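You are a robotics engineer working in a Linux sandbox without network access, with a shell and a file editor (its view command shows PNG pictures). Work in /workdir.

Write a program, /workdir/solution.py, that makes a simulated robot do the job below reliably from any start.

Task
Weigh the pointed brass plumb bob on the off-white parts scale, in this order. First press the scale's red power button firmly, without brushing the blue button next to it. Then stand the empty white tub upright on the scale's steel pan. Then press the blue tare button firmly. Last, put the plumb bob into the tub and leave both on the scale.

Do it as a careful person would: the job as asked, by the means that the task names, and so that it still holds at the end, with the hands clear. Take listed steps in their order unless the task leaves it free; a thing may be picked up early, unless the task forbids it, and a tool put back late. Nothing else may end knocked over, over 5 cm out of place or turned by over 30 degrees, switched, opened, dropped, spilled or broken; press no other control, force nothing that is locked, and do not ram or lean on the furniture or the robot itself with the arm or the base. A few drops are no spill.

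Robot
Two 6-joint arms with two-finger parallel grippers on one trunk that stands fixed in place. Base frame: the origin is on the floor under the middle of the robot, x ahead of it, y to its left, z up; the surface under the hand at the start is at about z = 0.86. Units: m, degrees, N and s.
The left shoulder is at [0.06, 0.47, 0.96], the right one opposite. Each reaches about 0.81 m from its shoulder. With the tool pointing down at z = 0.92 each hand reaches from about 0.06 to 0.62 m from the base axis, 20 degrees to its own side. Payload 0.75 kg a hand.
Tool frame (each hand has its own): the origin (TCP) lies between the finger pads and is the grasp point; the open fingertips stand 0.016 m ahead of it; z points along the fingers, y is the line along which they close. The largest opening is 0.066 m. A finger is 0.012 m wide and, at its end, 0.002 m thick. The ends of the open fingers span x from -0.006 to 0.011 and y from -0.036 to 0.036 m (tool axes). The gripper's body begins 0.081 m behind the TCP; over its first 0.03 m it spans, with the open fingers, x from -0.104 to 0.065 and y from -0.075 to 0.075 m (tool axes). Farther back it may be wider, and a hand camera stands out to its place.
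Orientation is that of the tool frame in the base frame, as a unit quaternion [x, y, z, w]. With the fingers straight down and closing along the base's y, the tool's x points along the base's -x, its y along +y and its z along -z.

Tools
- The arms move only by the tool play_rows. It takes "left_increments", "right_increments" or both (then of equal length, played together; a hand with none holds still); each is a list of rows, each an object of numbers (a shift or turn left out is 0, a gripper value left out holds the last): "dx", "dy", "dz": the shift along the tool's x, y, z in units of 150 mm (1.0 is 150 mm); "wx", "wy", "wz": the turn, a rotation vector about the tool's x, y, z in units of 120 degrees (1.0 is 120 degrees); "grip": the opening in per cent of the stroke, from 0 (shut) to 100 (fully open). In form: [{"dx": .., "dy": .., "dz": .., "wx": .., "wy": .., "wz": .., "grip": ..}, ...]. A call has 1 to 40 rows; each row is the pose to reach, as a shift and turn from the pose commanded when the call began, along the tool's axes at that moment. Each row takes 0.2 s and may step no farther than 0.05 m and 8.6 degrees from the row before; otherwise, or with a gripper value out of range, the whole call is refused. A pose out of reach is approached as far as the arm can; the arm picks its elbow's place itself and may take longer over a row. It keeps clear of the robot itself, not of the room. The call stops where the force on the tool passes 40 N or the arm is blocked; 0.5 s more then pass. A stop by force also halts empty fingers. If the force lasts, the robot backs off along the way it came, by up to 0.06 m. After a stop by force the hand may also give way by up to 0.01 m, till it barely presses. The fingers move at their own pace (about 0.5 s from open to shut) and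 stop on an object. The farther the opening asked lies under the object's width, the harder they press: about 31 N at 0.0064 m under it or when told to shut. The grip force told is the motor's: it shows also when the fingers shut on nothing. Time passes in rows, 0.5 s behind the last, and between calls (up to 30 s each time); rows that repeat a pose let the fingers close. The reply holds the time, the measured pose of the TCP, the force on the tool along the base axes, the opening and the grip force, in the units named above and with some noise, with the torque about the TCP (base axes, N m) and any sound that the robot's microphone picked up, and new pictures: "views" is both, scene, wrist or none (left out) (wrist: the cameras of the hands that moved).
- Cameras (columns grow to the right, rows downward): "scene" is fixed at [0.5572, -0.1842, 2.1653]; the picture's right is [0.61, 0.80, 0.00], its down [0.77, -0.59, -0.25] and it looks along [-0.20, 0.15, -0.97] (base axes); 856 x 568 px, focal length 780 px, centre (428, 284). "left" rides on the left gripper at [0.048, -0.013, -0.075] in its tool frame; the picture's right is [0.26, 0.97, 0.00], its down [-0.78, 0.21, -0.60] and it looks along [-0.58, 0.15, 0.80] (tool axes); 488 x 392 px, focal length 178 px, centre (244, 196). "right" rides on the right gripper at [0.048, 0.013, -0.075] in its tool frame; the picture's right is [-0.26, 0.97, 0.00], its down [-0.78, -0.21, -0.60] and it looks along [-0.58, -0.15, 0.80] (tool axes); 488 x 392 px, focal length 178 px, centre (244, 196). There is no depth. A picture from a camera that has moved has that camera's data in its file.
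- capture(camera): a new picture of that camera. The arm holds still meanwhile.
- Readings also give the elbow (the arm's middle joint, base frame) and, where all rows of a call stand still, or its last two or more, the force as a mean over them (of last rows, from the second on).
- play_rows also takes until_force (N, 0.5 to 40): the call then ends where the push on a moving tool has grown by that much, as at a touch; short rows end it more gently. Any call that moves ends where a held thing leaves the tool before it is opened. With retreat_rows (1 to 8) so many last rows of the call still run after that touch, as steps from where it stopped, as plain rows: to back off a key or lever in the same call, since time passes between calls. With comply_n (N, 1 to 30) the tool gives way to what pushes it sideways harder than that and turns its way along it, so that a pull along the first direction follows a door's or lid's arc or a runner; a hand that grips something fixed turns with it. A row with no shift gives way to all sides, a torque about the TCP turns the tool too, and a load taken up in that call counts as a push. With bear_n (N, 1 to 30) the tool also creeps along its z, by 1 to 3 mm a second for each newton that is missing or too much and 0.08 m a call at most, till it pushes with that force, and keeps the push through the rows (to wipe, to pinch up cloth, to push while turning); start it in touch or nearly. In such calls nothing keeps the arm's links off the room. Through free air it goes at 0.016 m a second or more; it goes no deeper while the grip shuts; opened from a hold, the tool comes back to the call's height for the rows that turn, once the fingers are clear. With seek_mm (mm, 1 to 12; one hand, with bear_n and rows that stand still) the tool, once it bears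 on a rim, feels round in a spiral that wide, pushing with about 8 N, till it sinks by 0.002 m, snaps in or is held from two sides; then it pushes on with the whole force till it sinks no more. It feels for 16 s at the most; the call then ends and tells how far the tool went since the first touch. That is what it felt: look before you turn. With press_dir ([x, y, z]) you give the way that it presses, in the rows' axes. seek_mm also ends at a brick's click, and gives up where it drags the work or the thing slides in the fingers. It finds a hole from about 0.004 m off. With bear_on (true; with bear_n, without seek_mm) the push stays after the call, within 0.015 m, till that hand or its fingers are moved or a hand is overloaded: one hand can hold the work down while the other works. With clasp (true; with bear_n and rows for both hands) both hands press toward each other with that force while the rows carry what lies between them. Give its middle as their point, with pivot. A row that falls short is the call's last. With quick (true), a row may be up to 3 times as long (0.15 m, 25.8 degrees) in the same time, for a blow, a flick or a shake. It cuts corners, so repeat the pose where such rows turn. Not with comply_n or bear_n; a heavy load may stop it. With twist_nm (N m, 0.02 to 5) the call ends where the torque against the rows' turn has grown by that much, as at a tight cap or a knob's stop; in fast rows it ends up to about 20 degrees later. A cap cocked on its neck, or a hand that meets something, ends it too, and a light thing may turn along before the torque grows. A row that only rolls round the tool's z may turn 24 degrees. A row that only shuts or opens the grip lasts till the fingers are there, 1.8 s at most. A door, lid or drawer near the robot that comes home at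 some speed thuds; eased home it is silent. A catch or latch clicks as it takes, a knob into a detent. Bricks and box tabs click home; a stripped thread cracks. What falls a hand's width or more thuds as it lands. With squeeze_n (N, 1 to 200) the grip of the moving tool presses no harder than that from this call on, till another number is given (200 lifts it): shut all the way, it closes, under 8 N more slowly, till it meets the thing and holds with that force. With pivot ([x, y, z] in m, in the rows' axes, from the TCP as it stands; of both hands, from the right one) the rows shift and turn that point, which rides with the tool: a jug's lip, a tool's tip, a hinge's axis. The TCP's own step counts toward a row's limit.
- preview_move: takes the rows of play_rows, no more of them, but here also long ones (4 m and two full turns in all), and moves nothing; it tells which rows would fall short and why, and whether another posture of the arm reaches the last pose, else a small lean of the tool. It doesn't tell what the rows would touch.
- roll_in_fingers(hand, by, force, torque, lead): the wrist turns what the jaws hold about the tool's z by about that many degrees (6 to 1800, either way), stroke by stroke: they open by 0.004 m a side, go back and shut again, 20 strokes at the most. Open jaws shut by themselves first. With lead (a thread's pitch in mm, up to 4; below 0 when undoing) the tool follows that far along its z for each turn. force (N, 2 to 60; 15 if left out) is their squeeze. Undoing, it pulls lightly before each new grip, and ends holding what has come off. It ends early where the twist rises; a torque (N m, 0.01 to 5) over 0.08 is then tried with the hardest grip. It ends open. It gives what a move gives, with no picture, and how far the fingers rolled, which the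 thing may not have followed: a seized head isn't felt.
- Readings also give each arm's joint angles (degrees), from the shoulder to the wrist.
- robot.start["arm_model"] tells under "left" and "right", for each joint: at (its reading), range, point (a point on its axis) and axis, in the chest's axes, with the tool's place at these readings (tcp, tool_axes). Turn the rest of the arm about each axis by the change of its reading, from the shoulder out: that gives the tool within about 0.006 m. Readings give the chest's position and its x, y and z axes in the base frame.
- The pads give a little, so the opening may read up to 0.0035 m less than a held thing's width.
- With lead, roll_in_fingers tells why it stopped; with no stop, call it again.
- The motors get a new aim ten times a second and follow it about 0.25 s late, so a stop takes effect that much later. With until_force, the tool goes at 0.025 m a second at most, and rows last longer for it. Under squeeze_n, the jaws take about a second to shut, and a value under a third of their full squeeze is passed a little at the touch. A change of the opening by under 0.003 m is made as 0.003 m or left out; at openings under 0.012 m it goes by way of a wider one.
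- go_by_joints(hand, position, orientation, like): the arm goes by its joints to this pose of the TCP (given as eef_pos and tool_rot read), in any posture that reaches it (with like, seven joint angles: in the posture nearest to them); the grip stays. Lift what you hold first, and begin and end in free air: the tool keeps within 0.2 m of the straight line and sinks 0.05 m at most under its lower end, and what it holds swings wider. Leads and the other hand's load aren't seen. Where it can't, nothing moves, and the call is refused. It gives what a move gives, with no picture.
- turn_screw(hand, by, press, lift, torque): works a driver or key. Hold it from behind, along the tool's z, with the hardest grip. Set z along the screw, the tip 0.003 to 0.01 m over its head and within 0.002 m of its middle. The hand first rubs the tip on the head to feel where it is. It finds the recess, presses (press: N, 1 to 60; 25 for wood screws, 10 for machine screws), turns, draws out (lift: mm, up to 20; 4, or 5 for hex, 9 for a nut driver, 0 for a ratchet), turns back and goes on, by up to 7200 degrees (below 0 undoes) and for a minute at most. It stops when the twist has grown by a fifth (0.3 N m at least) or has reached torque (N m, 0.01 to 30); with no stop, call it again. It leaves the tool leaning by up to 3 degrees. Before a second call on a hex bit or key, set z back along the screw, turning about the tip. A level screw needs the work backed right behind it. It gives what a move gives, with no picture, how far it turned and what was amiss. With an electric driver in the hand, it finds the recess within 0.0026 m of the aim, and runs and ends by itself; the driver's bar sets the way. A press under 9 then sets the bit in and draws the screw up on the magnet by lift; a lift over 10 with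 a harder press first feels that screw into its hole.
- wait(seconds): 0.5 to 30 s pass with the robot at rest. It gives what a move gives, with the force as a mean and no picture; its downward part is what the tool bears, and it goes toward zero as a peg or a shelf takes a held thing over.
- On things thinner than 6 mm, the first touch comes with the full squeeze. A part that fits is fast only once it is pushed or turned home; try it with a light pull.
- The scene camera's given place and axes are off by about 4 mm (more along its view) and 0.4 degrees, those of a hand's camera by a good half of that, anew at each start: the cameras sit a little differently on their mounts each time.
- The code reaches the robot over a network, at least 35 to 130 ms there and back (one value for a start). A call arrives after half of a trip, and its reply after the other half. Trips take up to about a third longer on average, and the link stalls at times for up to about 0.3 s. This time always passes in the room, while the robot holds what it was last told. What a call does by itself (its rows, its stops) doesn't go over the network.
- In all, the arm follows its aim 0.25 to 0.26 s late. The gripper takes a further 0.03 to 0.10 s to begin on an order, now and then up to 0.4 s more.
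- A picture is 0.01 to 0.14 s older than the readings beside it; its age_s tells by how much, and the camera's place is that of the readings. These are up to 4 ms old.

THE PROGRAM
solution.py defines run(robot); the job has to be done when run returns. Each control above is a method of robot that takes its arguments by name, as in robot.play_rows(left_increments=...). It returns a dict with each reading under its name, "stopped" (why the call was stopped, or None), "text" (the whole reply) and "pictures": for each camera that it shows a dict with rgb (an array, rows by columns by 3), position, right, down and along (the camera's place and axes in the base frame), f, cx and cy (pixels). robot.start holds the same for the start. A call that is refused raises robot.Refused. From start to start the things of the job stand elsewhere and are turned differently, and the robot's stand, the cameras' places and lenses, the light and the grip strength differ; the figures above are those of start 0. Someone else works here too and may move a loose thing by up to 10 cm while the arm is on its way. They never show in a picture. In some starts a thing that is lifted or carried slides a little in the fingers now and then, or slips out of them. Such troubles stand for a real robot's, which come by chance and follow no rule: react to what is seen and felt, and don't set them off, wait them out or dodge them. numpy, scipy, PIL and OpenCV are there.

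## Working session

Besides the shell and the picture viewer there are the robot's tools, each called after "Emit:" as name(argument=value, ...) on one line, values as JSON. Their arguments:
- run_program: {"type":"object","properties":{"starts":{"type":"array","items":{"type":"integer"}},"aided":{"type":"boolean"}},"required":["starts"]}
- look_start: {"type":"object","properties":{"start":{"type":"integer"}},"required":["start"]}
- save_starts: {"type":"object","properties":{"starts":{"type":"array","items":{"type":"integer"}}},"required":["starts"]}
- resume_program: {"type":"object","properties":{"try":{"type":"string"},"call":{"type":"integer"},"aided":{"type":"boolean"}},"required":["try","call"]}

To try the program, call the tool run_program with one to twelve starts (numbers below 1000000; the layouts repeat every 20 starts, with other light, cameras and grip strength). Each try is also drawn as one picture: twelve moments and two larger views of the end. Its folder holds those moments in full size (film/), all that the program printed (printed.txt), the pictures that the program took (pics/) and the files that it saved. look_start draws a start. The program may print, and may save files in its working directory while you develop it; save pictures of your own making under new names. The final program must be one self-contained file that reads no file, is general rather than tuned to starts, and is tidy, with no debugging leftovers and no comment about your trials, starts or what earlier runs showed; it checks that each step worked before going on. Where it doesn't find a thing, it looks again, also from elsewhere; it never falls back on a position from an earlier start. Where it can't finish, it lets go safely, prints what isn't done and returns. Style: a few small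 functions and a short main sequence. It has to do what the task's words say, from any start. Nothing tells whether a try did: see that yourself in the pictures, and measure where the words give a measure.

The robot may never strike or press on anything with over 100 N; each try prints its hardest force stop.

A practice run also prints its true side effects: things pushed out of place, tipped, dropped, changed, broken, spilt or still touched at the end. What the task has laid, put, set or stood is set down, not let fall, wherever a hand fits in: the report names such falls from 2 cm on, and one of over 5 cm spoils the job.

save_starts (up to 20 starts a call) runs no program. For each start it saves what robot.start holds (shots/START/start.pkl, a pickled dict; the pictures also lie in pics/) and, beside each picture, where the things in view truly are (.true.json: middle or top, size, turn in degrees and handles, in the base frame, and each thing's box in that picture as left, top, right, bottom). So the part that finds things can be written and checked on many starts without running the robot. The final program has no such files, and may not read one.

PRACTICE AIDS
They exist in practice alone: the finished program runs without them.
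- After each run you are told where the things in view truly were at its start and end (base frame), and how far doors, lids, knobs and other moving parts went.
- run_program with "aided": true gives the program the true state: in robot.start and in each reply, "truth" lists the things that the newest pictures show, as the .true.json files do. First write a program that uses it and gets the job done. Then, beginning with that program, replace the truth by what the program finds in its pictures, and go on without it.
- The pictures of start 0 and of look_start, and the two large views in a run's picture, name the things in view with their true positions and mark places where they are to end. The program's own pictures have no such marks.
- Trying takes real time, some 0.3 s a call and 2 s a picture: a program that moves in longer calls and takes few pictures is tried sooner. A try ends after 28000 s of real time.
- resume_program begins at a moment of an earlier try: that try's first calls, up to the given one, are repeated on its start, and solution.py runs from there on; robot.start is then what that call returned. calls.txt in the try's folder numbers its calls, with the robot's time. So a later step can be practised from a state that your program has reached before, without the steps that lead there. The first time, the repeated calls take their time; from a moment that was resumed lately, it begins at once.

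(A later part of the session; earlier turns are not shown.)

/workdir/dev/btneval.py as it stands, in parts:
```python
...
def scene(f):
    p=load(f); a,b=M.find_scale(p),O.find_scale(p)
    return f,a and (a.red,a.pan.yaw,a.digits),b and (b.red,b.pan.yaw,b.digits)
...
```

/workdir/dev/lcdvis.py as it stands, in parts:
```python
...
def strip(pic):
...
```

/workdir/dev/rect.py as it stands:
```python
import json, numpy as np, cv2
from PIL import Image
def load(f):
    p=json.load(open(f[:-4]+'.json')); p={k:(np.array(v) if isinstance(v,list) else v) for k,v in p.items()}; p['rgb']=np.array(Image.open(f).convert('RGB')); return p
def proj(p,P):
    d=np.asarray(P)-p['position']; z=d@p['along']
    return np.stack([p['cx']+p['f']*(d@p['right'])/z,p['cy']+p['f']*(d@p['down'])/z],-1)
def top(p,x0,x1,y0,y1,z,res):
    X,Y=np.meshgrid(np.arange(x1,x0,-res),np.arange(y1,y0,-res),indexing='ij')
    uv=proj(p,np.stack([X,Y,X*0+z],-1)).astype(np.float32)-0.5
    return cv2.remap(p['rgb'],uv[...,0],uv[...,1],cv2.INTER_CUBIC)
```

```bash
cd /workdir && sed -n 420,740p solution.py
```

```text
    def look(self):
        return self.robot.capture(camera=self.side)["pictures"][self.side]

    def survey(self, place):
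        """A picture of the place from well above it."""
        heading = heading_of(place - self.shoulder)
        lean = self.lean_for(place + 0.05 * UP, heading, 5)
        self.go(place - 0.19 * tool_rot(heading, lean).apply(UP), heading, lean, step=0.04)
        return self.look()

    def ready(self, opening=None):
        self.go(np.array([0.32, self.shoulder[1], TRAVEL_Z]), 0, 0, opening, step=0.04)

    def park(self):
        """Put back whatever is still held, then leave the scene camera's view."""
        if self.parked:
            return
        if self.taken_from and self.width > 0.001:
            self.rise(PAN_Z + TUB_HEIGHT + 0.035)
            self.lower(self.taken_from)
            self.release()
        self.taken_from = None
        self.rise(TRAVEL_Z - 0.03)
        self.ready()
        self.go(np.array([0.25, self.shoulder[1] + 0.19 * self.outward, TRAVEL_Z]), 45 * self.outward, 0, step=0.04)
        self.parked = True

    def take(self, grasp, widths, squeeze):
        """Shut the fingers and check that they hold something between these widths."""
        self.play([{"grip": 0}], squeeze_n=squeeze)
        self.taken_from = grasp._replace(point=self.tip)
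        if not widths[0] < self.width < widths[1]:
            self.release()
            raise Trouble("the fingers did not get a proper hold")

    def lower(self, grasp):
        """Bring the load over its place and sink until it stands; returns how far too high it stands."""
        point, heading, lean = grasp
        self.go(np.r_[point[:2], max(self.tip[2], point[2] + 0.035)], heading, lean, step=0.02, within=0.008)
        self.go(point + 0.017 * UP, heading, lean, step=0.015, within=0.007)
        self.touch_down()
        return self.tip[2] - point[2]

    def release(self):
        opening = np.clip(self.width + 0.011, 0.026, STROKE)
        self.taken_from = None
        self.play([{"grip": 100 * opening / STROKE}])


def close_in(arm, name, pose, grasp_for, refind, distances, agreement=0.005):
    """Approach along the fingers, correcting by the hand camera until two looks agree."""
    allowed = 0.05
    for distance in distances + distances[-1:] * 2:
        point, heading, lean = grasp_for(pose)
        if arm.lean_for(point, heading) == MOST_LEAN:
            raise Trouble(f"the {name} is out of reach")
        arm.go(point - distance * tool_rot(heading, lean).apply(UP), heading, lean, within=0.01)
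        seen = refind(arm.look(), pose)
        if seen is None or apart(seen, pose) > allowed:
            raise Trouble(f"the {name} is not where it was seen")
        if distance == distances[-1] and apart(seen, pose) < agreement:
            return seen
        pose, allowed = seen, 0.018
    raise Trouble(f"the looks at the {name} do not agree")


def nearest_arm(arms, place):
    return min(arms, key=lambda arm: apart(arm.shoulder, place))


def views(arms, likely):
    """Pictures of the bench: from the scene camera, then from a hand over the likely place and over all others."""
    for _ in range(2):
        yield arms[0].robot.capture(camera="scene")["pictures"]["scene"]
    for place in [likely, *rng.permutation(LOOKOUTS)]:
        arm = nearest_arm(arms, place)
        if arm.parked:
            park(arms)
            arm.ready(STROKE)
        yield arm.survey(place)


def search(arms, likely, find):
    """What find makes out in the first view that shows it, or None."""
    found = next((thing for thing in map(find, views(arms, likely)) if thing is not None), None)
    park(arms)
    return found


def park(arms):
    for arm in arms:
        arm.park()


# The steps

def press(arm, place, colour):
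    """Press a button with the shut fingertips; returns where the hand found it and whether it clicked."""
    heading = heading_of(place - arm.shoulder)
    lean = arm.lean_for(place + 0.02 * UP, heading, 12)

    def refind(pic, guess):
        return min(button_places(pic, colour), key=lambda seen: apart(seen, guess), default=None)

    arm.ready(0)
    button = close_in(arm, colour + " button", place, lambda point: Grasp(point, heading, lean), refind,
                      [0.11, 0.06, 0.035])
    arm.settle(button + 0.022 * UP, heading, lean, 0.009)
    return button, any("click" in str(arm.bear(force, 15).get("heard")) for force in (12, 25))


def wall_grasp(arm, tub, heading, lean):
    """Grasp of the tub's outer side wall, with the fingers' plane nearest to the heading."""
    heading = nearest_turn(tub[3], heading, 90)
    pinch = tub[:3] + tilt_of(tub).apply(TUB_HALF * towards(heading + 90 * arm.outward) - 0.012 * UP)
    point = pinch + 0.012 * tool_rot(heading, lean).apply(UP)
    return Grasp(point, heading, arm.lean_for(point, heading, lean))


def inside_grasp(arm, tub, lean):
    """Where the fingertips end when the bob stands in the tub, the hand square to its walls."""
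    heading = nearest_turn(tub[3], heading_of(tub[:3] - arm.shoulder), 90)
    point = tub[:3] + tilt_of(tub).apply((TUB_FLOOR + 0.005 - TUB_HEIGHT) * UP)
    lean = arm.lean_for(point, heading, lean)
    return Grasp(point + 0.018 * np.sin(np.radians(lean)) * towards(heading), heading, lean)


def tub_goal(arm, other, pan):
    """Grasp for standing the tub in the middle of the pan, turned so that both arms reach it well."""
    def grasps(turn):
        tub = np.r_[pan.top + TUB_HEIGHT * UP, pan.yaw - turn * arm.outward, 0, 0]
        return wall_grasp(arm, tub, -turn * arm.outward, 10), inside_grasp(other, tub, 10)

    turn = min(range(0, 45, 5), key=lambda turn: grasps(turn)[0].lean + 2 * grasps(turn)[1].lean + 0.3 * turn)
    return grasps(turn)[0]


def move_tub(arm, other, tub, pan):
    """Take the tub by its wall and stand it on the pan."""
    goal = tub_goal(arm, other, pan)
    heading = nearest_turn(tub[3], heading_of(tub[:3] - arm.shoulder) + 10 * arm.outward, 90)

    def grasp_for(pose):
        return wall_grasp(arm, pose, heading, goal.lean)

    arm.ready(0.042)
    grasp = grasp_for(close_in(arm, "tub", tub, grasp_for, refind_tub, [0.14, 0.08, 0.045]))
    arm.settle(*grasp)
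    arm.take(grasp, (0.001, 0.008), 20)
    goal.point[2] = arm.tip[2] + PAN_Z - level_below(tub[2] - TUB_HEIGHT)
    arm.rise(goal.point[2] + 0.04)
    arm.lower(goal)
    arm.release()


def barrel_grasp(pose, heading, lean):
    """Fingertips down on what the bob rests on, with its barrel between the pads."""
    height = pose[2] - level_below(pose[2] - 0.012)
    return Grasp(pose[:3] + height * (np.tan(np.radians(lean)) * towards(heading) - UP), heading, lean)


def hand_gaps(pose, way, boxes):
    """How far the hand stays from each box when it takes the bob with this heading and lean."""
    hand = barrel_grasp(pose, *way).point + tool_rot(*way).apply(HAND_OUTLINE - TIP)
    return np.array([np.maximum(beside(box, hand), hand[:, 2] - box.top[2]).min() for box in boxes])


def clearest_way(arm, bob, boxes, least_lean):
    """Heading and lean for taking the bob that keep the hand away from the boxes."""
    def cost(way):
        return 5000 * np.maximum(0.015 - hand_gaps(bob.pose, way, boxes), 0).sum() + way[1] + 0.1 * abs(way[0])

    radial = heading_of(bob.pose[:3] - arm.shoulder)
    headings = [nearest_turn(bob.pose[3], radial, 180)] if bob.lying else radial + np.arange(-60, 61, 10)
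    return min(((heading, arm.lean_for(bob.pose[:3], heading, least_lean + extra))
                for heading, extra in product(headings, (0, 8, 16))), key=cost)


def straddle(arm, bob, grasp_for):
    """Bring the open fingertips down on either side of the bob; returns the grasp."""
    grasp = grasp_for(close_in(arm, "bob", bob.pose, grasp_for, partial(refind_bob, bob.lying), [0.135, 0.07, 0.035]))
    arm.settle(grasp.point + 0.014 * UP, grasp.heading, grasp.lean)
    arm.touch_down()
    return grasp


def draw_out(arm, bob, body):
    """Pinch a bob that lies along the scale's side lightly by its ends and slide it into the open."""
    heading = body.yaw - 90 * np.sign(bob.pose[1] - body.top[1])
    lean = arm.lean_for(bob.pose[:3], heading, 28)
    along, away = towards(body.yaw), -towards(heading)

    def grasp_for(pose):
        middle = pose[:3] + (BOB_HEIGHT - BOB_BARREL) / 2 * (towards(pose[3]) @ along) * along
        return barrel_grasp(middle + 0.003 * away, heading, lean)

    arm.play([{"grip": 100}])
    arm.take(straddle(arm, bob, grasp_for), (0.005, 0.06), 8)
    arm.go(arm.tip + 0.07 * away + 0.003 * UP, heading, lean, step=0.006)
    arm.release()


def take_bob(arm, bob, heading, lean):
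    """Grip the bob by its barrel, standing or lying; returns the grasp."""
    def grasp_for(pose):
        return barrel_grasp(pose, nearest_turn(pose[3], heading, 180) if bob.lying else heading, lean)

    grasp = straddle(arm, bob, grasp_for)
    arm.take(grasp, (0.025, 0.033), 200)
    return grasp


def put_bob(arm, grasp, tub):
    """Carry the held bob over the tub and set it down on the tub's floor."""
    def hover_for(pose):
        inside = inside_grasp(arm, pose, grasp.lean)
        return inside._replace(point=inside.point + (TUB_HEIGHT + 0.015) * UP)

    standing_z = arm.tip[2] - grasp.point[2] + PAN_Z + TUB_FLOOR
    arm.rise(tub[2] + 0.04)
    tub = close_in(arm, "tub", tub, hover_for, refind_tub, [0.03, 0.02], 0.012)
    goal = inside_grasp(arm, tub, grasp.lean)
    goal.point[2] = standing_z
    if arm.lower(goal) > 0.015:
        raise Trouble("the hand met something before the bob stood in the tub")
    arm.release()


class Job:
    """What has been done so far; each advance looks at the bench and does the first step still open."""

    def __init__(self, robot):
        self.left, self.right = self.arms = Arm(robot, "left"), Arm(robot, "right")
        self.open_step = 0
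        self.power_clicked = self.tare_clicked = self.tared = False
        self.placings = 0
        self.red_at_hand = None
        self.scale = None

    def find(self, name, likely, finder):
        thing = search(self.arms, likely, finder)
        if thing is None:
            raise Trouble(f"the {name} is nowhere to be seen")
        return thing

    def advance(self):
        likely = self.scale.red if self.scale else LOOKOUTS.mean(0)
        scale = self.scale = self.find("scale", likely, find_scale)
        if scale.digits == 0 or (scale.digits is None and not self.power_clicked):
            return self.switch_on()
        self.open_step = max(self.open_step, 1)
        level = PAN_Z if self.placings else TABLE
        tub = self.find("tub", scale.pan.top + 0.03 * UP, lambda pic: find_tub(pic, scale, level))
        leeway = 0.045 if self.tare_clicked else min(0.015 + 0.01 * self.placings, 0.045)
        if apart(tub, scale.pan.top) > leeway:
            return self.stand_tub(tub)
        self.tared = self.tared or (self.tare_clicked and scale.digits in (1, None))
        return self.load_bob(tub) if self.tared else self.tare()

    def switch_on(self):
        self.open_step, self.tare_clicked, self.tared = 0, False, False
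        self.red_at_hand, self.power_clicked = press(self.right, self.scale.red, "red")

    def stand_tub(self, tub):
        self.open_step = 1
        pan = self.scale.pan
        if tub[1] > pan.top[1] + 0.1:
            move_tub(self.left, self.right, tub, pan)
        else:
            if self.red_at_hand is not None and apart(self.red_at_hand, self.scale.red) < 0.045:
                pan = pan._replace(top=pan.top + self.red_at_hand - self.scale.red)
            move_tub(self.right, self.left, tub, pan)
        self.placings += 1

    def tare(self):
        self.open_step = 2
        _, self.tare_clicked = press(self.right, self.scale.blue, "blue")

    def load_bob(self, tub):
        self.open_step = 3
        bob = search(self.arms, tub[:3] - 0.03 * UP, lambda pic: find_bob(pic, self.scale))
        if bob and beside(tub_box(tub), bob.pose[:3]) > 0:
            self.fetch_bob(nearest_arm(self.arms, bob.pose), bob, tub)
        elif self.scale.digits == 3 or (bob and self.scale.digits is None):
            self.open_step = len(STEPS)
        else:
            raise Trouble("the bob is neither on the bench nor weighing on the scale")

    def fetch_bob(self, arm, seen, tub):
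        arm.ready(0.05)
        bob = best_bob(arm.survey(seen.pose[:3]), lambda place, _: apart(place, seen.pose) < 0.12, POSTURES) or seen
        boxes = (self.scale.body, self.scale.pan, tub_box(tub))
        way = clearest_way(arm, bob, boxes, inside_grasp(arm, tub, 10).lean)
        cramped = hand_gaps(bob.pose, way, boxes).min() < 0.008 + 0.015 * arm.knocks
        if cramped and bob.lying and bob.pose[2] < PANEL_Z:
            draw_out(arm, bob, self.scale.body)
        else:
            put_bob(arm, take_bob(arm, bob, *way), tub)


def run(robot):
    job = Job(robot)
    for rounds_left in range(ROUNDS, -1, -1):
        try:
            park(job.arms)
            if rounds_left and job.left.knocks + job.right.knocks < MOST_KNOCKS:
                job.advance()
        except (Trouble, robot.Refused) as trouble:
            print(f"Looking again: {trouble}")
        if job.open_step == len(STEPS):
            print("Done: the bob is in the tub on the tared scale.")
            return
    print("Not done: " + "; ".join(STEPS[job.open_step:]) + ".")
```

```bash
cd /workdir && cat dev/ends.py; ls; ls runs | tail -20; ls -la pics/v.png
```

```text
import sys,glob; sys.path.insert(0,'dev')
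import numpy as np, cv2
from lcdvis import strip
from rect import load
T=[]
for d in sorted(sum([glob.glob(f'runs/{a}_*') for a in sys.argv[1:]],[])):
    T.append(cv2.putText(cv2.resize(strip(load(sorted(glob.glob(d+'/pics/*scene.png'))[-1])),None,fx=1.5,fy=1.5),d[5:].replace('start',''),(2,10),0,0.35,(255,0,0)))
T+=[T[0]*0]*(-len(T)%6)
cv2.imwrite('pics/v.png',np.vstack([np.hstack(T[i:i+6]) for i in range(0,len(T),6)])[...,::-1])
dev
pics
runs
shots
solution.py
start0
033_start100
033_start1004
033_start1010
033_start1015
033_start1040
033_start1055
033_start1075
033_start1085
033_start26
033_start35
034_start510
034_start511
034_start512
034_start513
034_start514
034_start515
034_start516
034_start517
034_start518
034_start519
-rw-r--r-- 1 agent agent 200447 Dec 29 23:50 pics/v.png
```

View /workdir/pics/v.png

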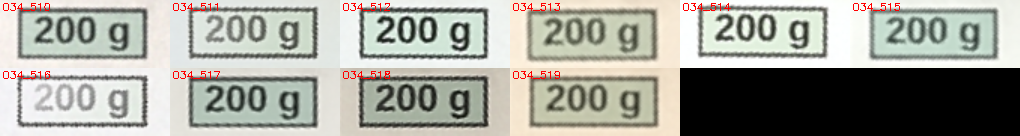

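```bash
cd /workdir && ls runs/034_start510 && for d in runs/034_*; do echo "$d: $(cat $d/printed.txt | tr '\n' '|')"; done
```

```text
calls.txt
film
film.png
pics
printed.txt
solution.py
runs/034_start510: Looking again: the tub is not where it was seen|Done: the bob is in the tub on the tared scale.|
runs/034_start511: Done: the bob is in the tub on the tared scale.|
runs/034_start512: Done: the bob is in the tub on the tared scale.|
runs/034_start513: Done: the bob is in the tub on the tared scale.|
runs/034_start514: Done: the bob is in the tub on the tared scale.|
runs/034_start515: Done: the bob is in the tub on the tared scale.|
runs/034_start516: Done: the bob is in the tub on the tared scale.|
runs/034_start517: Done: the bob is in the tub on the tared scale.|
runs/034_start518: Done: the bob is in the tub on the tared scale.|
runs/034_start519: Looking again: the tub is not where it was seen|Done: the bob is in the tub on the tared scale.|
```

View /workdir/runs/034_start510/film.png

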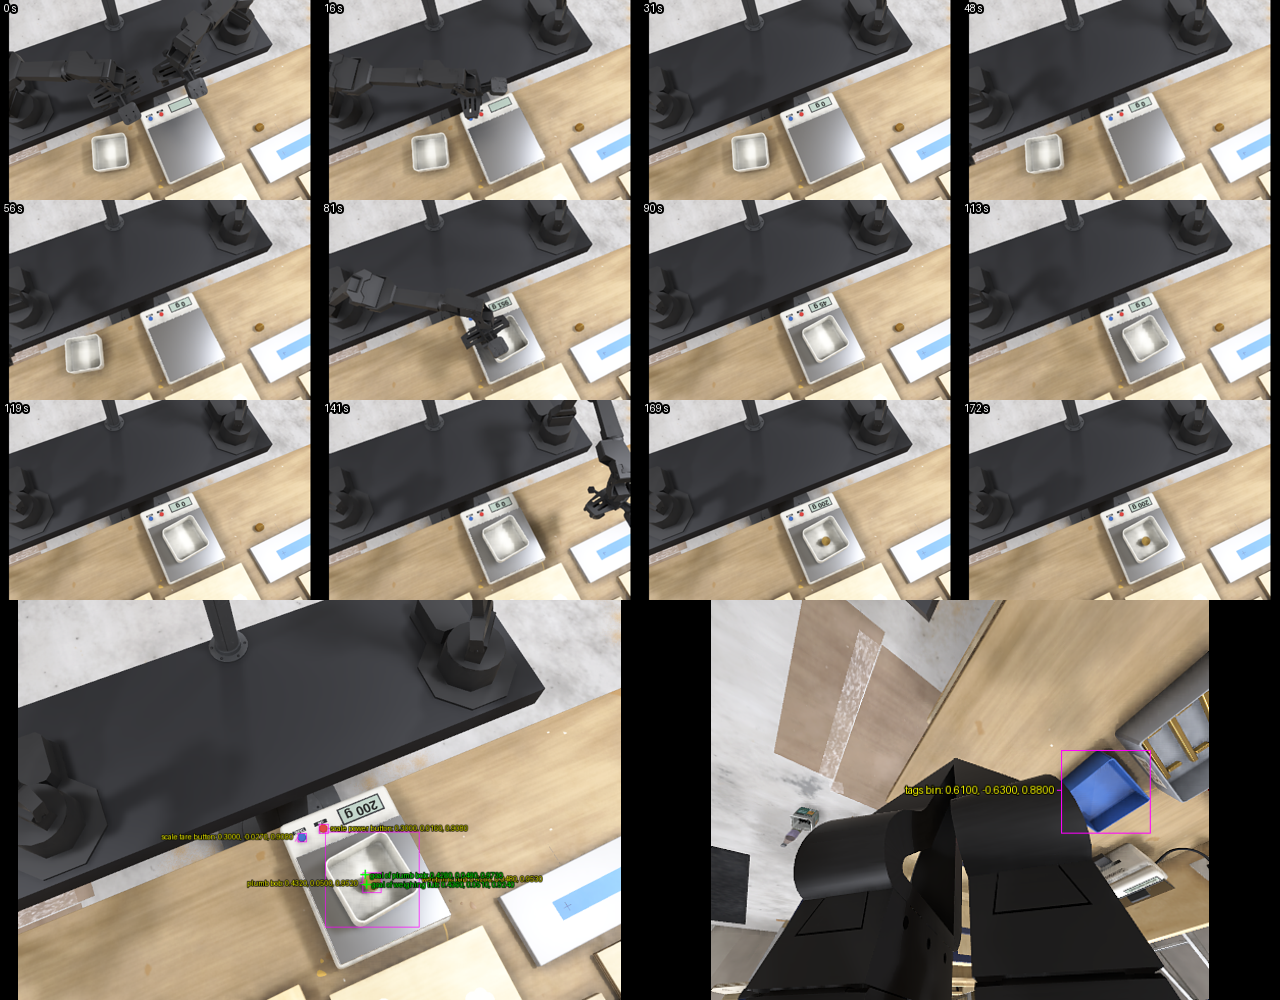

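Emit:
run_program(starts=[500,501,502,503,504,505,506,507,508,509])

```text
start 500: the program ran to its end; ended at 166 s after 106 calls; force stops 0; side effects: none; picture: runs/035_start500/film.png
truly, at the start (base frame, m): scale power button middle [0.3, 0.015, 0.908], slid to -0.0 (shut 0.0, open 0.003); weighing tub middle [0.404, -0.182, 0.89], turned -68.0 degrees; scale top [0.435, 0.05, 0.924], turned -90.0 degrees; scale tare button middle [0.3, -0.028, 0.908], slid to -0.0 (shut 0.0, open 0.003); plumb bob middle [0.359, 0.209, 0.885], turned -180.0 degrees; scale pan middle [0.435, 0.05, 0.921], slid to -0.0 (shut -0.002, open 0.01); parts scale middle [0.4, 0.05, 0.882], turned -90.0 degrees; pine offcut middle [0.62, -0.17, 0.879], turned -88.0 degrees
truly, at the end (base frame, m): scale power button middle [0.3, 0.016, 0.908], slid to -0.0 (shut 0.0, open 0.003); weighing tub middle [0.436, 0.051, 0.954], turned -90.0 degrees; scale top [0.435, 0.05, 0.924], turned -90.0 degrees; scale tare button middle [0.3, -0.027, 0.908], slid to -0.0 (shut 0.0, open 0.003); plumb bob middle [0.433, 0.047, 0.952], turned 129.0 degrees; tags bin middle [0.61, -0.63, 0.88], turned 0.0 degrees
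truly, parts that move: scale power button slides from 0 (shut) to 3 (open) mm: -0 at the start, -0 to 3 on the way, -0 at the end; scale tare button slides from 0 (shut) to 3 (open) mm: -0 at the start, -0 to 3 on the way, -0 at the end; scale pan slides from -2 (shut) to 10 (open) mm: -0 at the start, -0 to 1.8 on the way, 0.4 at the end
Looking again: the tub is not where it was seen
Done: the bob is in the tub on the tared scale.

start 501: the program ran to its end; ended at 158 s after 101 calls; force stops 0; side effects: none; picture: runs/035_start501/film.png
truly, at the start (base frame, m): scale power button middle [0.3, 0.065, 0.908], slid to -0.0 (shut 0.0, open 0.003); weighing tub middle [0.324, -0.197, 0.89], turned -167.0 degrees; scale top [0.435, 0.1, 0.924], turned -90.0 degrees; scale tare button middle [0.3, 0.022, 0.908], slid to -0.0 (shut 0.0, open 0.003); plumb bob middle [0.382, 0.297, 0.885], turned -139.0 degrees; scale pan middle [0.435, 0.1, 0.921], slid to -0.0 (shut -0.002, open 0.01); parts scale middle [0.4, 0.1, 0.882], turned -90.0 degrees; pine offcut middle [0.62, -0.12, 0.879], turned -88.0 degrees; subfloor sample middle [0.62, -0.23, 0.879], turned -90.0 degrees; filled panel middle [0.665, 0.11, 0.869], turned -90.0 degrees
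truly, at the end (base frame, m): scale power button middle [0.301, 0.067, 0.908], slid to -0.0 (shut 0.0, open 0.003); weighing tub middle [0.435, 0.1, 0.953], turned -166.0 degrees; scale top [0.436, 0.102, 0.924], turned -90.0 degrees; scale tare button middle [0.301, 0.024, 0.908], slid to -0.0 (shut 0.0, open 0.003); plumb bob middle [0.437, 0.102, 0.952], turned 147.0 degrees; index card middle [0.58, -0.75, 0.861], turned -90.0 degrees; tags bin middle [0.61, -0.58, 0.88], turned 0.0 degrees
truly, parts that move: scale power button slides from 0 (shut) to 3 (open) mm: -0 at the start, -0 to 3 on the way, -0 at the end; scale tare button slides from 0 (shut) to 3 (open) mm: -0 at the start, -0 to 3 on the way, -0 at the end; scale pan slides from -2 (shut) to 10 (open) mm: -0 at the start, -0 to 1.7 on the way, 0.4 at the end
Looking again: the tub is not where it was seen
Done: the bob is in the tub on the tared scale.

start 502: the program ran to its end; ended at 159 s after 93 calls; force stops 0; side effects: none; picture: runs/035_start502/film.png
truly, at the start (base frame, m): scale power button middle [0.25, 0.065, 0.908], slid to -0.0 (shut 0.0, open 0.003); weighing tub middle [0.347, -0.269, 0.89], turned -39.0 degrees; scale top [0.385, 0.1, 0.924], turned -90.0 degrees; scale tare button middle [0.25, 0.022, 0.908], slid to -0.0 (shut 0.0, open 0.003); plumb bob middle [0.331, 0.382, 0.885], turned 122.0 degrees; scale pan middle [0.385, 0.1, 0.921], slid to -0.0 (shut -0.002, open 0.01); parts scale middle [0.35, 0.1, 0.882], turned -90.0 degrees; pine offcut middle [0.57, -0.12, 0.879], turned -88.0 degrees; subfloor sample middle [0.57, -0.23, 0.879], turned -90.0 degrees; filled panel middle [0.615, 0.11, 0.869], turned -90.0 degrees
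truly, at the end (base frame, m): scale power button middle [0.25, 0.065, 0.908], slid to -0.0 (shut 0.0, open 0.003); weighing tub middle [0.389, 0.102, 0.953], turned -82.0 degrees; scale top [0.385, 0.1, 0.924], turned -90.0 degrees; scale tare button middle [0.25, 0.022, 0.908], slid to -0.0 (shut 0.0, open 0.003); plumb bob middle [0.39, 0.097, 0.952], turned 33.0 degrees; index card middle [0.53, -0.75, 0.861], turned -90.0 degrees; tags bin middle [0.56, -0.58, 0.88], turned 0.0 degrees; marked drawer front middle [0.55, 0.48, 0.869], turned -88.0 degrees; brass bar pull middle [0.58, -0.454, 0.869], turned -1.0 degrees
truly, parts that move: scale power button slides from 0 (shut) to 3 (open) mm: -0 at the start, -0 to 3 on the way, -0 at the end; scale tare button slides from 0 (shut) to 3 (open) mm: -0 at the start, -0 to 3 on the way, -0 at the end; scale pan slides from -2 (shut) to 10 (open) mm: -0 at the start, -0 to 2 on the way, 0.4 at the end
Done: the bob is in the tub on the tared scale.

start 503: the program ran to its end; ended at 178 s after 107 calls; force stops 0; side effects: none; picture: runs/035_start503/film.png
truly, at the start (base frame, m): scale power button middle [0.25, 0.015, 0.908], slid to -0.0 (shut 0.0, open 0.003); weighing tub middle [0.349, -0.266, 0.89], turned 31.0 degrees; scale top [0.385, 0.05, 0.924], turned -90.0 degrees; scale tare button middle [0.25, -0.028, 0.908], slid to -0.0 (shut 0.0, open 0.003); plumb bob middle [0.271, 0.291, 0.885], turned 21.0 degrees; scale pan middle [0.385, 0.05, 0.921], slid to -0.0 (shut -0.002, open 0.01); parts scale middle [0.35, 0.05, 0.882], turned -90.0 degrees; pine offcut middle [0.57, -0.17, 0.879], turned -88.0 degrees; subfloor sample middle [0.57, -0.28, 0.879],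 turned -90.0 degrees; filled panel middle [0.615, 0.06, 0.869], turned -90.0 degrees; brass bar pull middle [0.58, -0.412, 0.869], turned 0.0 degrees
truly, at the end (base frame, m): scale power button middle [0.25, 0.015, 0.908], slid to -0.0 (shut 0.0, open 0.003); weighing tub middle [0.384, 0.055, 0.953], turned -3.0 degrees; scale top [0.385, 0.05, 0.924], turned -90.0 degrees; scale tare button middle [0.25, -0.028, 0.908], slid to -0.0 (shut 0.0, open 0.003); plumb bob middle [0.383, 0.058, 0.952], turned -77.0 degrees; tags bin middle [0.56, -0.63, 0.88], turned 0.0 degrees; index card middle [0.53, -0.8, 0.861], turned -90.0 degrees; brass bar pull middle [0.58, -0.504, 0.869], turned -1.0 degrees; marked drawer front middle [0.55, 0.43, 0.869], turned -88.0 degrees; pulls bin middle [0.58, -0.46, 0.887], turned 0.0 degrees
truly, parts that move: scale power button slides from 0 (shut) to 3 (open) mm: -0 at the start, -0 to 3 on the way, -0 at the end; scale tare button slides from 0 (shut) to 3 (open) mm: -0 at the start, -0 to 3 on the way, -0 at the end; scale pan slides from -2 (shut) to 10 (open) mm: -0 at the start, -0 to 1.7 on the way, 0.4 at the end
Looking again: the bob is not where it was seen
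Done: the bob is in the tub on the tared scale.

start 504: the program ran to its end; ended at 160 s after 104 calls; force stops 0; side effects: none; picture: runs/035_start504/film.png
truly, at the start (base frame, m): scale power button middle [0.25, -0.035, 0.908], slid to -0.0 (shut 0.0, open 0.003); weighing tub middle [0.299, -0.187, 0.89], turned -179.0 degrees; scale top [0.385, 0.0, 0.924], turned -90.0 degrees; scale tare button middle [0.25, -0.078, 0.908], slid to -0.0 (shut 0.0, open 0.003); plumb bob middle [0.424, 0.324, 0.885], turned 180.0 degrees; scale pan middle [0.385, 0.0, 0.921], slid to -0.0 (shut -0.002, open 0.01); parts scale middle [0.35, 0.0, 0.882], turned -90.0 degrees; pine offcut middle [0.57, -0.22, 0.879], turned -88.0 degrees; subfloor sample middle [0.57, -0.33, 0.879], turned -90.0 degrees; filled panel middle [0.615, 0.01, 0.869], turned -90.0 degrees; marked drawer front middle [0.55, 0.38, 0.869], turned -88.0 degrees
truly, at the end (base frame, m): scale power button middle [0.25, -0.034, 0.908], slid to -0.0 (shut 0.0, open 0.003); weighing tub middle [0.393, -0.004, 0.953], turned 175.0 degrees; scale top [0.385, 0.0, 0.924], turned -90.0 degrees; scale tare button middle [0.25, -0.077, 0.908], slid to -0.0 (shut 0.0, open 0.003); plumb bob middle [0.395, -0.006, 0.952], turned 73.0 degrees; right cleat screw middle [0.55, 0.66, 0.914], slid to 0.0 (shut 0.0, open 0.02); middle cleat screw middle [0.55, 0.76, 0.914], slid to 0.0 (shut 0.0, open 0.02); hanging cleat middle [0.55, 0.76, 0.88], turned -90.0 degrees; tags bin middle [0.56, -0.68, 0.88], turned 0.0 degrees; index card middle [0.53, -0.85, 0.861], turned -90.0 degrees; brass bar pull middle [0.58, -0.554, 0.869], turned -1.0 degrees; pulls bin middle [0.58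, -0.51, 0.887], turned 0.0 degrees; brass bar pull middle [0.58, -0.508, 0.869], turned 0.0 degrees
truly, parts that move: scale power button slides from 0 (shut) to 3 (open) mm: -0 at the start, -0 to 3 on the way, -0 at the end; scale tare button slides from 0 (shut) to 3 (open) mm: -0 at the start, -0 to 3 on the way, -0 at the end; scale pan slides from -2 (shut) to 10 (open) mm: -0 at the start, -0 to 2.1 on the way, 0.4 at the end; right cleat screw slides from 0 (shut) to 20 (open) mm: 0 at the start, 0 to 0 on the way, 0 at the end; middle cleat screw slides from 0 (shut) to 20 (open) mm: 0 at the start, 0 to 0 on the way, 0 at the end; green screw gun bit turns from 0 (shut) to 360 (open) degrees: -0 at the start, -0 to -0 on the way, -0 at the end; cordless drill bit turns from 0 (shut) to 360 (open) degrees: 0 at the start, 0 to 0 on the way, 0 at the end; pack d release button turns from 0 (shut) to 12 (open) degrees: -0 at the start, -0 to -0 on the way, -0 at the end
Looking again: the bob is not where it was seen
Done: the bob is in the tub on the tared scale.

start 505: the program ran to its end; ended at 149 s after 91 calls; force stops 0; side effects: none; picture: runs/035_start505/film.png
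truly, at the start (base frame, m): scale power button middle [0.3, 0.015, 0.908], slid to -0.0 (shut 0.0, open 0.003); weighing tub middle [0.357, -0.314, 0.89], turned -90.0 degrees; scale top [0.435, 0.05, 0.924], turned -90.0 degrees; scale tare button middle [0.3, -0.028, 0.908], slid to -0.0 (shut 0.0, open 0.003); plumb bob middle [0.342, 0.256, 0.885], turned 106.0 degrees; scale pan middle [0.435, 0.05, 0.921], slid to -0.0 (shut -0.002, open 0.01); parts scale middle [0.4, 0.05, 0.882], turned -90.0 degrees; pine offcut middle [0.62, -0.17, 0.879], turned -88.0 degrees; subfloor sample middle [0.62, -0.28, 0.879], turned -90.0 degrees
truly, at the end (base frame, m): scale power button middle [0.3, 0.016, 0.908], slid to -0.0 (shut 0.0, open 0.003); weighing tub middle [0.435, 0.057, 0.953], turned -93.0 degrees; scale top [0.435, 0.05, 0.924], turned -90.0 degrees; scale tare button middle [0.3, -0.027, 0.908], slid to -0.0 (shut 0.0, open 0.003); plumb bob middle [0.429, 0.051, 0.952], turned 98.0 degrees; tags bin middle [0.61, -0.63, 0.88], turned 0.0 degrees
truly, parts that move: scale power button slides from 0 (shut) to 3 (open) mm: -0 at the start, -0 to 3 on the way, -0 at the end; scale tare button slides from 0 (shut) to 3 (open) mm: -0 at the start, -0 to 3 on the way, -0 at the end; scale pan slides from -2 (shut) to 10 (open) mm: -0 at the start, -0 to 1.8 on the way, 0.4 at the end
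Done: the bob is in the tub on the tared scale.

start 506: the program ran to its end; ended at 142 s after 92 calls; force stops 0; side effects: none; picture: runs/035_start506/film.png
truly, at the start (base frame, m): scale power button middle [0.3, -0.035, 0.908], slid to -0.0 (shut 0.0, open 0.003); weighing tub middle [0.383, -0.301, 0.89], turned -169.0 degrees; scale top [0.435, 0.0, 0.924], turned -90.0 degrees; scale tare button middle [0.3, -0.078, 0.908], slid to -0.0 (shut 0.0, open 0.003); plumb bob middle [0.269, 0.267, 0.885], turned -136.0 degrees; scale pan middle [0.435, 0.0, 0.921], slid to -0.0 (shut -0.002, open 0.01); parts scale middle [0.4, 0.0, 0.882], turned -90.0 degrees; pine offcut middle [0.62, -0.22, 0.879], turned -88.0 degrees; subfloor sample middle [0.62, -0.33, 0.879], turned -90.0 degrees; filled panel middle [0.665, 0.01, 0.869], turned -90.0 degrees
truly, at the end (base frame, m): scale power button middle [0.301, -0.033, 0.908], slid to -0.0 (shut 0.0, open 0.003); weighing tub middle [0.439, -0.005, 0.953], turned -158.0 degrees; scale top [0.436, 0.001, 0.924], turned -90.0 degrees; scale tare button middle [0.301, -0.076, 0.908], slid to -0.0 (shut 0.0, open 0.003); plumb bob middle [0.438, -0.005, 0.952], turned 158.0 degrees; tags bin middle [0.61, -0.68, 0.88], turned 0.0 degrees
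truly, parts that move: scale power button slides from 0 (shut) to 3 (open) mm: -0 at the start, -0 to 3 on the way, -0 at the end; scale tare button slides from 0 (shut) to 3 (open) mm: -0 at the start, -0 to 3 on the way, -0 at the end; scale pan slides from -2 (shut) to 10 (open) mm: -0 at the start, -0 to 2.3 on the way, 0.4 at the end
Done: the bob is in the tub on the tared scale.

start 507: the program ran to its end; ended at 168 s after 108 calls; force stops 0; side effects: none; picture: runs/035_start507/film.png
truly, at the start (base frame, m): scale power button middle [0.25, 0.015, 0.908], slid to -0.0 (shut 0.0, open 0.003); weighing tub middle [0.252, -0.262, 0.89], turned -1.0 degrees; scale top [0.385, 0.05, 0.924], turned -90.0 degrees; scale tare button middle [0.25, -0.028, 0.908], slid to -0.0 (shut 0.0, open 0.003); plumb bob middle [0.377, 0.268, 0.885], turned 43.0 degrees; scale pan middle [0.385, 0.05, 0.921], slid to -0.0 (shut -0.002, open 0.01); parts scale middle [0.35, 0.05, 0.882], turned -90.0 degrees; pine offcut middle [0.57, -0.17, 0.879], turned -88.0 degrees; subfloor sample middle [0.57, -0.28, 0.879], turned -90.0 degrees; filled panel middle [0.615, 0.06, 0.869], turned -90.0 degrees; brass bar pull middle [0.58, -0.412, 0.869], turned 0.0 degrees
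truly, at the end (base frame, m): scale power button middle [0.25, 0.016, 0.908], slid to -0.0 (shut 0.0, open 0.003); weighing tub middle [0.384, 0.05, 0.953], turned 5.0 degrees; scale top [0.385, 0.051, 0.924], turned -90.0 degrees; scale tare button middle [0.25, -0.027, 0.908], slid to -0.0 (shut 0.0, open 0.003); plumb bob middle [0.39, 0.051, 0.952], turned 1.0 degrees; tags bin middle [0.56, -0.63, 0.88], turned 0.0 degrees; brass bar pull middle [0.58, -0.504, 0.869], turned -1.0 degrees; marked drawer front middle [0.55, 0.43, 0.869], turned -88.0 degrees; brass bar pull middle [0.58, -0.458, 0.869], turned 0.0 degrees; pulls bin middle [0.58, -0.46, 0.887], turned 0.0 degrees
truly, parts that move: scale power button slides from 0 (shut) to 3 (open) mm: -0 at the start, -0 to 3 on the way, -0 at the end; scale tare button slides from 0 (shut) to 3 (open) mm: -0 at the start, -0 to 3 on the way, -0 at the end; scale pan slides from -2 (shut) to 10 (open) mm: -0 at the start, -0 to 1.8 on the way, 0.4 at the end
Looking again: the bob is not where it was seen
Done: the bob is in the tub on the tared scale.

start 508: the program ran to its end; ended at 152 s after 93 calls; force stops 0; side effects: none; picture: runs/035_start508/film.png
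truly, at the start (base frame, m): scale power button middle [0.35, 0.015, 0.908], slid to -0.0 (shut 0.0, open 0.003); weighing tub middle [0.46, -0.253, 0.89], turned 70.0 degrees; scale top [0.485, 0.05, 0.924], turned -90.0 degrees; scale tare button middle [0.35, -0.028, 0.908], slid to -0.0 (shut 0.0, open 0.003); plumb bob middle [0.448, 0.3, 0.885], turned -173.0 degrees; scale pan middle [0.485, 0.05, 0.921], slid to -0.0 (shut -0.002, open 0.01); parts scale middle [0.45, 0.05, 0.882], turned -90.0 degrees
truly, at the end (base frame, m): scale power button middle [0.35, 0.015, 0.908], slid to -0.0 (shut 0.0, open 0.003); weighing tub middle [0.479, 0.047, 0.953], turned 104.0 degrees; scale top [0.485, 0.05, 0.924], turned -90.0 degrees; scale tare button middle [0.35, -0.028, 0.908], slid to -0.0 (shut 0.0, open 0.003); plumb bob middle [0.48, 0.043, 0.952], turned 117.0 degrees
truly, parts that move: scale power button slides from 0 (shut) to 3 (open) mm: -0 at the start, -0 to 3 on the way, -0 at the end; scale tare button slides from 0 (shut) to 3 (open) mm: -0 at the start, -0 to 3 on the way, -0 at the end; scale pan slides from -2 (shut) to 10 (open) mm: -0 at the start, -0 to 1.6 on the way, 0.4 at the end
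Done: the bob is in the tub on the tared scale.

start 509: the program ran to its end; ended at 188 s after 126 calls; force stops 0; side effects: none; picture: runs/035_start509/film.png
truly, at the start (base frame, m): scale power button middle [0.4, -0.035, 0.908], slid to -0.0 (shut 0.0, open 0.003); weighing tub middle [0.414, -0.352, 0.89], turned -4.0 degrees; scale top [0.535, 0.0, 0.924], turned -90.0 degrees; scale tare button middle [0.4, -0.078, 0.908], slid to -0.0 (shut 0.0, open 0.003); plumb bob middle [0.556, 0.283, 0.885], turned -159.0 degrees; parts scale middle [0.5, 0.0, 0.882], turned -90.0 degrees; scale pan middle [0.535, 0.0, 0.921], slid to -0.0 (shut -0.002, open 0.01)
truly, at the end (base frame, m): scale power button middle [0.4, -0.035, 0.908], slid to -0.0 (shut 0.0, open 0.003); weighing tub middle [0.525, -0.004, 0.953], turned 28.0 degrees; scale top [0.535, 0.0, 0.924], turned -90.0 degrees; scale tare button middle [0.4, -0.078, 0.908], slid to -0.0 (shut 0.0, open 0.003); plumb bob middle [0.529, -0.005, 0.952], turned 147.0 degrees
truly, parts that move: scale power button slides from 0 (shut) to 3 (open) mm: -0 at the start, -0 to 3 on the way, -0 at the end; scale tare button slides from 0 (shut) to 3 (open) mm: -0 at the start, -0 to 3 on the way, -0 at the end; scale pan slides from -2 (shut) to 10 (open) mm: -0 at the start, -0 to 1.9 on the way, 0.4 at the end; green screw gun bit turns from 0 (shut) to 360 (open) degrees: -0 at the start, -0 to -0 on the way, -0 at the end; cordless drill bit turns from 0 (shut) to 360 (open) degrees: 0 at the start, 0 to 0 on the way, 0 at the end; right cleat screw slides from 0 (shut) to 20 (open) mm: 0 at the start, 0 to 0 on the way, 0 at the end
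Looking again: the bob is not where it was seen
Looking again: stopped in row 6 (left hand): the held thing left the tool; the commanded pose is now the measured one
Done: the bob is in the tub on the tared scale.
```

```bash
cd /workdir && md5sum solution.py runs/035_start509/solution.py runs/034_start510/solution.py && python3 dev/ends.py 035 && cut -c1-170 runs/035_start509/calls.txt | sed -n 66,130p
```

```text
0976ec8ac8bbc9a302a0e2def603554b  solution.py
0976ec8ac8bbc9a302a0e2def603554b  runs/035_start509/solution.py
0976ec8ac8bbc9a302a0e2def603554b  runs/034_start510/solution.py
66 102.0 s play_rows
67 102.8 s play_rows
68 104.8 s play_rows
69 106.7 s play_rows
70 106.8 s capture
71 106.9 s capture
72 111.0 s capture
73 113.5 s play_rows
74 115.5 s play_rows
75 115.5 s capture
76 117.8 s play_rows
77 117.8 s capture
78 119.0 s play_rows
79 119.8 s play_rows
80 119.8 s capture
81 120.8 s play_rows
82 120.9 s capture
83 121.9 s play_rows
84 124.8 s play_rows
85 127.8 s play_rows
86 129.3 s play_rows
87 131.4 s play_rows
88 133.2 s play_rows
89 135.1 s play_rows
90 137.0 s play_rows
91 137.0 s capture
92 137.1 s capture
93 140.9 s capture
94 143.3 s play_rows
95 145.1 s play_rows
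96 145.1 s capture
97 147.3 s play_rows
98 147.3 s capture
99 148.4 s play_rows
100 149.1 s play_rows
101 149.2 s capture
102 150.2 s play_rows
103 150.2 s capture
104 151.2 s play_rows
105 154.2 s play_rows
106 157.1 s play_rows
107 158.6 s play_rows
108 160.9 s play_rows
109 161.9 s play_rows
110 164.8 s play_rows
111 165.6 s play_rows
112 165.6 s capture
113 167.0 s play_rows
114 167.0 s capture
115 168.3 s play_rows
116 169.8 s play_rows
117 172.8 s play_rows
118 175.7 s play_rows
119 176.7 s play_rows
120 178.4 s play_rows
121 179.4 s play_rows
122 182.6 s play_rows
123 184.5 s play_rows
124 184.5 s capture
125 184.6 s capture
126 187.8 s capture
```

View /workdir/runs/035_start509/film.png

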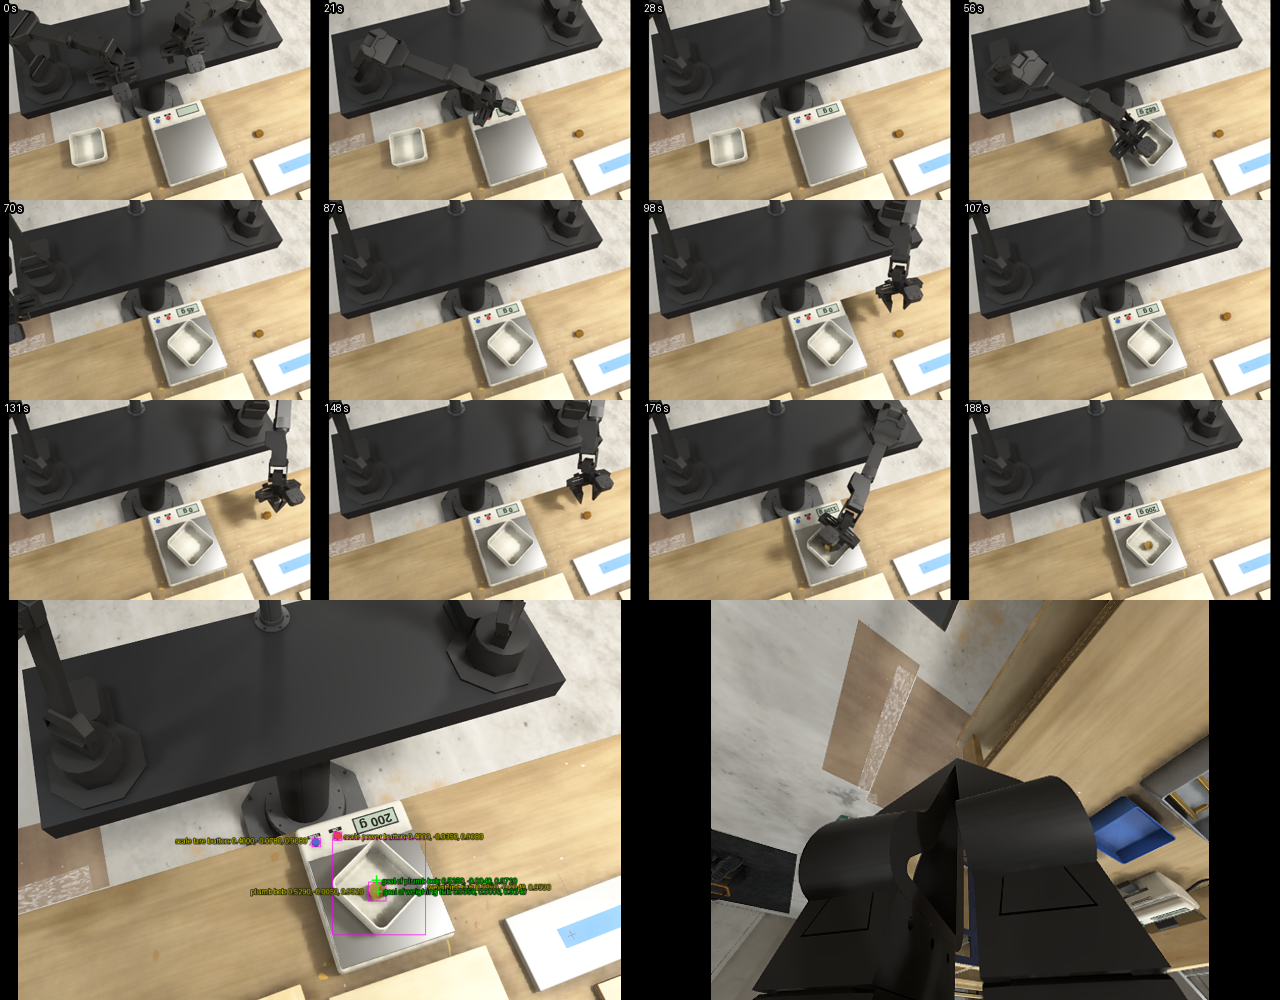

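View /workdir/pics/v.png

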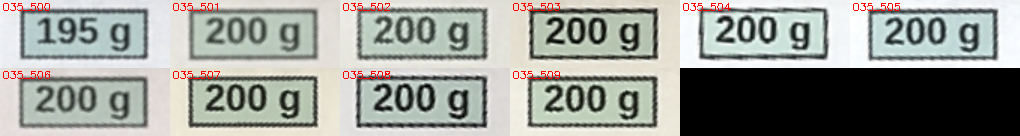

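```bash
cd /workdir && cat > dev/trace.py <<'EOF'
import sys,glob,os; sys.path.insert(0,'dev')
import numpy as np, cv2
from lcdvis import strip
from rect import load
T=[]
for f in sorted(glob.glob(f'runs/{sys.argv[1]}/pics/*scene.png')):
    try: s=cv2.resize(strip(load(f)),None,fx=1.5,fy=1.5)
    except Exception as e: print(f,e); continue
    T.append(cv2.putText(s,os.path.basename(f)[:3],(2,10),0,0.35,(255,0,0)))
T+=[T[0]*0]*(-len(T)%6)
cv2.imwrite('pics/trace.png',np.vstack([np.hstack(T[i:i+6]) for i in range(0,len(T),6)])[...,::-1])
EOF
python3 dev/trace.py 035_start500; ls runs/035_start500/pics/*.png | xargs -n1 basename | tr '\n' ' '; echo; ls runs/035_start500/film; tr '\n' ';' < runs/035_start500/calls.txt
```

```text
000_left.png 000_right.png 000_scene.png 006_scene.png 010_right.png 012_right.png 014_right.png 023_scene.png 024_scene.png 028_right.png 030_right.png 033_right.png 039_scene.png 040_scene.png 044_right.png 046_right.png 049_right.png 068_scene.png 069_scene.png 073_right.png 075_right.png 077_right.png 086_scene.png 087_scene.png 088_scene.png 091_left.png 094_left.png 097_left.png 099_left.png 111_left.png 114_left.png 126_scene.png 127_scene.png 128_scene.png 
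00_0s.png
01_15s.png
02_30s.png
03_47s.png
04_54s.png
05_72s.png
06_87s.png
07_109s.png
08_114s.png
09_135s.png
10_163s.png
11_166s.png
1 2.4 s play_rows;2 4.4 s play_rows;3 6.8 s play_rows;4 8.9 s play_rows;5 9.0 s capture;6 11.3 s play_rows;7 15.2 s play_rows;8 15.3 s capture;9 16.4 s play_rows;10 16.5 s capture;11 17.5 s play_rows;12 17.6 s capture;13 18.4 s play_rows;14 22.0 s play_rows;15 24.0 s play_rows;16 24.8 s play_rows;17 28.1 s play_rows;18 30.1 s play_rows;19 30.2 s capture;20 30.3 s capture;21 35.8 s play_rows;22 38.0 s play_rows;23 38.1 s capture;24 39.7 s play_rows;25 39.8 s capture;26 41.3 s play_rows;27 41.4 s capture;28 43.8 s play_rows;29 44.6 s play_rows;30 46.6 s play_rows;31 48.6 s play_rows;32 48.7 s capture;33 48.9 s capture;34 54.2 s play_rows;35 56.6 s play_rows;36 56.7 s capture;37 58.3 s play_rows;38 58.4 s capture;39 60.0 s play_rows;40 60.0 s capture;41 61.9 s play_rows;42 64.6 s play_rows;43 66.4 s play_rows;44 67.2 s play_rows;45 70.1 s play_rows;46 71.0 s play_rows;47 72.0 s play_rows;48 75.0 s play_rows;49 78.0 s play_rows;50 79.4 s play_rows;51 81.0 s play_rows;52 82.2 s play_rows;53 85.2 s play_rows;54 87.2 s play_rows;55 87.3 s capture;56 87.4 s capture;57 92.4 s play_rows;58 96.1 s play_rows;59 96.2 s capture;60 97.2 s play_rows;61 97.3 s capture;62 98.3 s play_rows;63 98.4 s capture;64 99.2 s play_rows;65 102.8 s play_rows;66 104.9 s play_rows;67 105.9 s play_rows;68 108.9 s play_rows;69 110.9 s play_rows;70 111.0 s capture;71 111.2 s capture;72 114.1 s capture;73 116.6 s play_rows;74 118.6 s play_rows;75 118.7 s capture;76 120.6 s play_rows;77 120.7 s capture;78 121.8 s play_rows;79 122.7 s play_rows;80 122.8 s capture;81 123.9 s play_rows;82 124.0 s capture;83 125.0 s play_rows;84 128.1 s play_rows;85 131.1 s play_rows;86 134.2 s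 play_rows;87 135.2 s play_rows;88 137.6 s play_rows;89 138.6 s play_rows;90 140.8 s play_rows;91 141.6 s play_rows;92 141.7 s capture;93 143.2 s play_rows;94 143.3 s capture;95 144.7 s play_rows;96 146.4 s play_rows;97 149.4 s play_rows;98 152.4 s play_rows;99 154.2 s play_rows;100 156.4 s play_rows;101 157.4 s play_rows;102 160.9 s play_rows;103 162.9 s play_rows;104 163.0 s capture;105 163.2 s capture;106 165.8 s capture;
```

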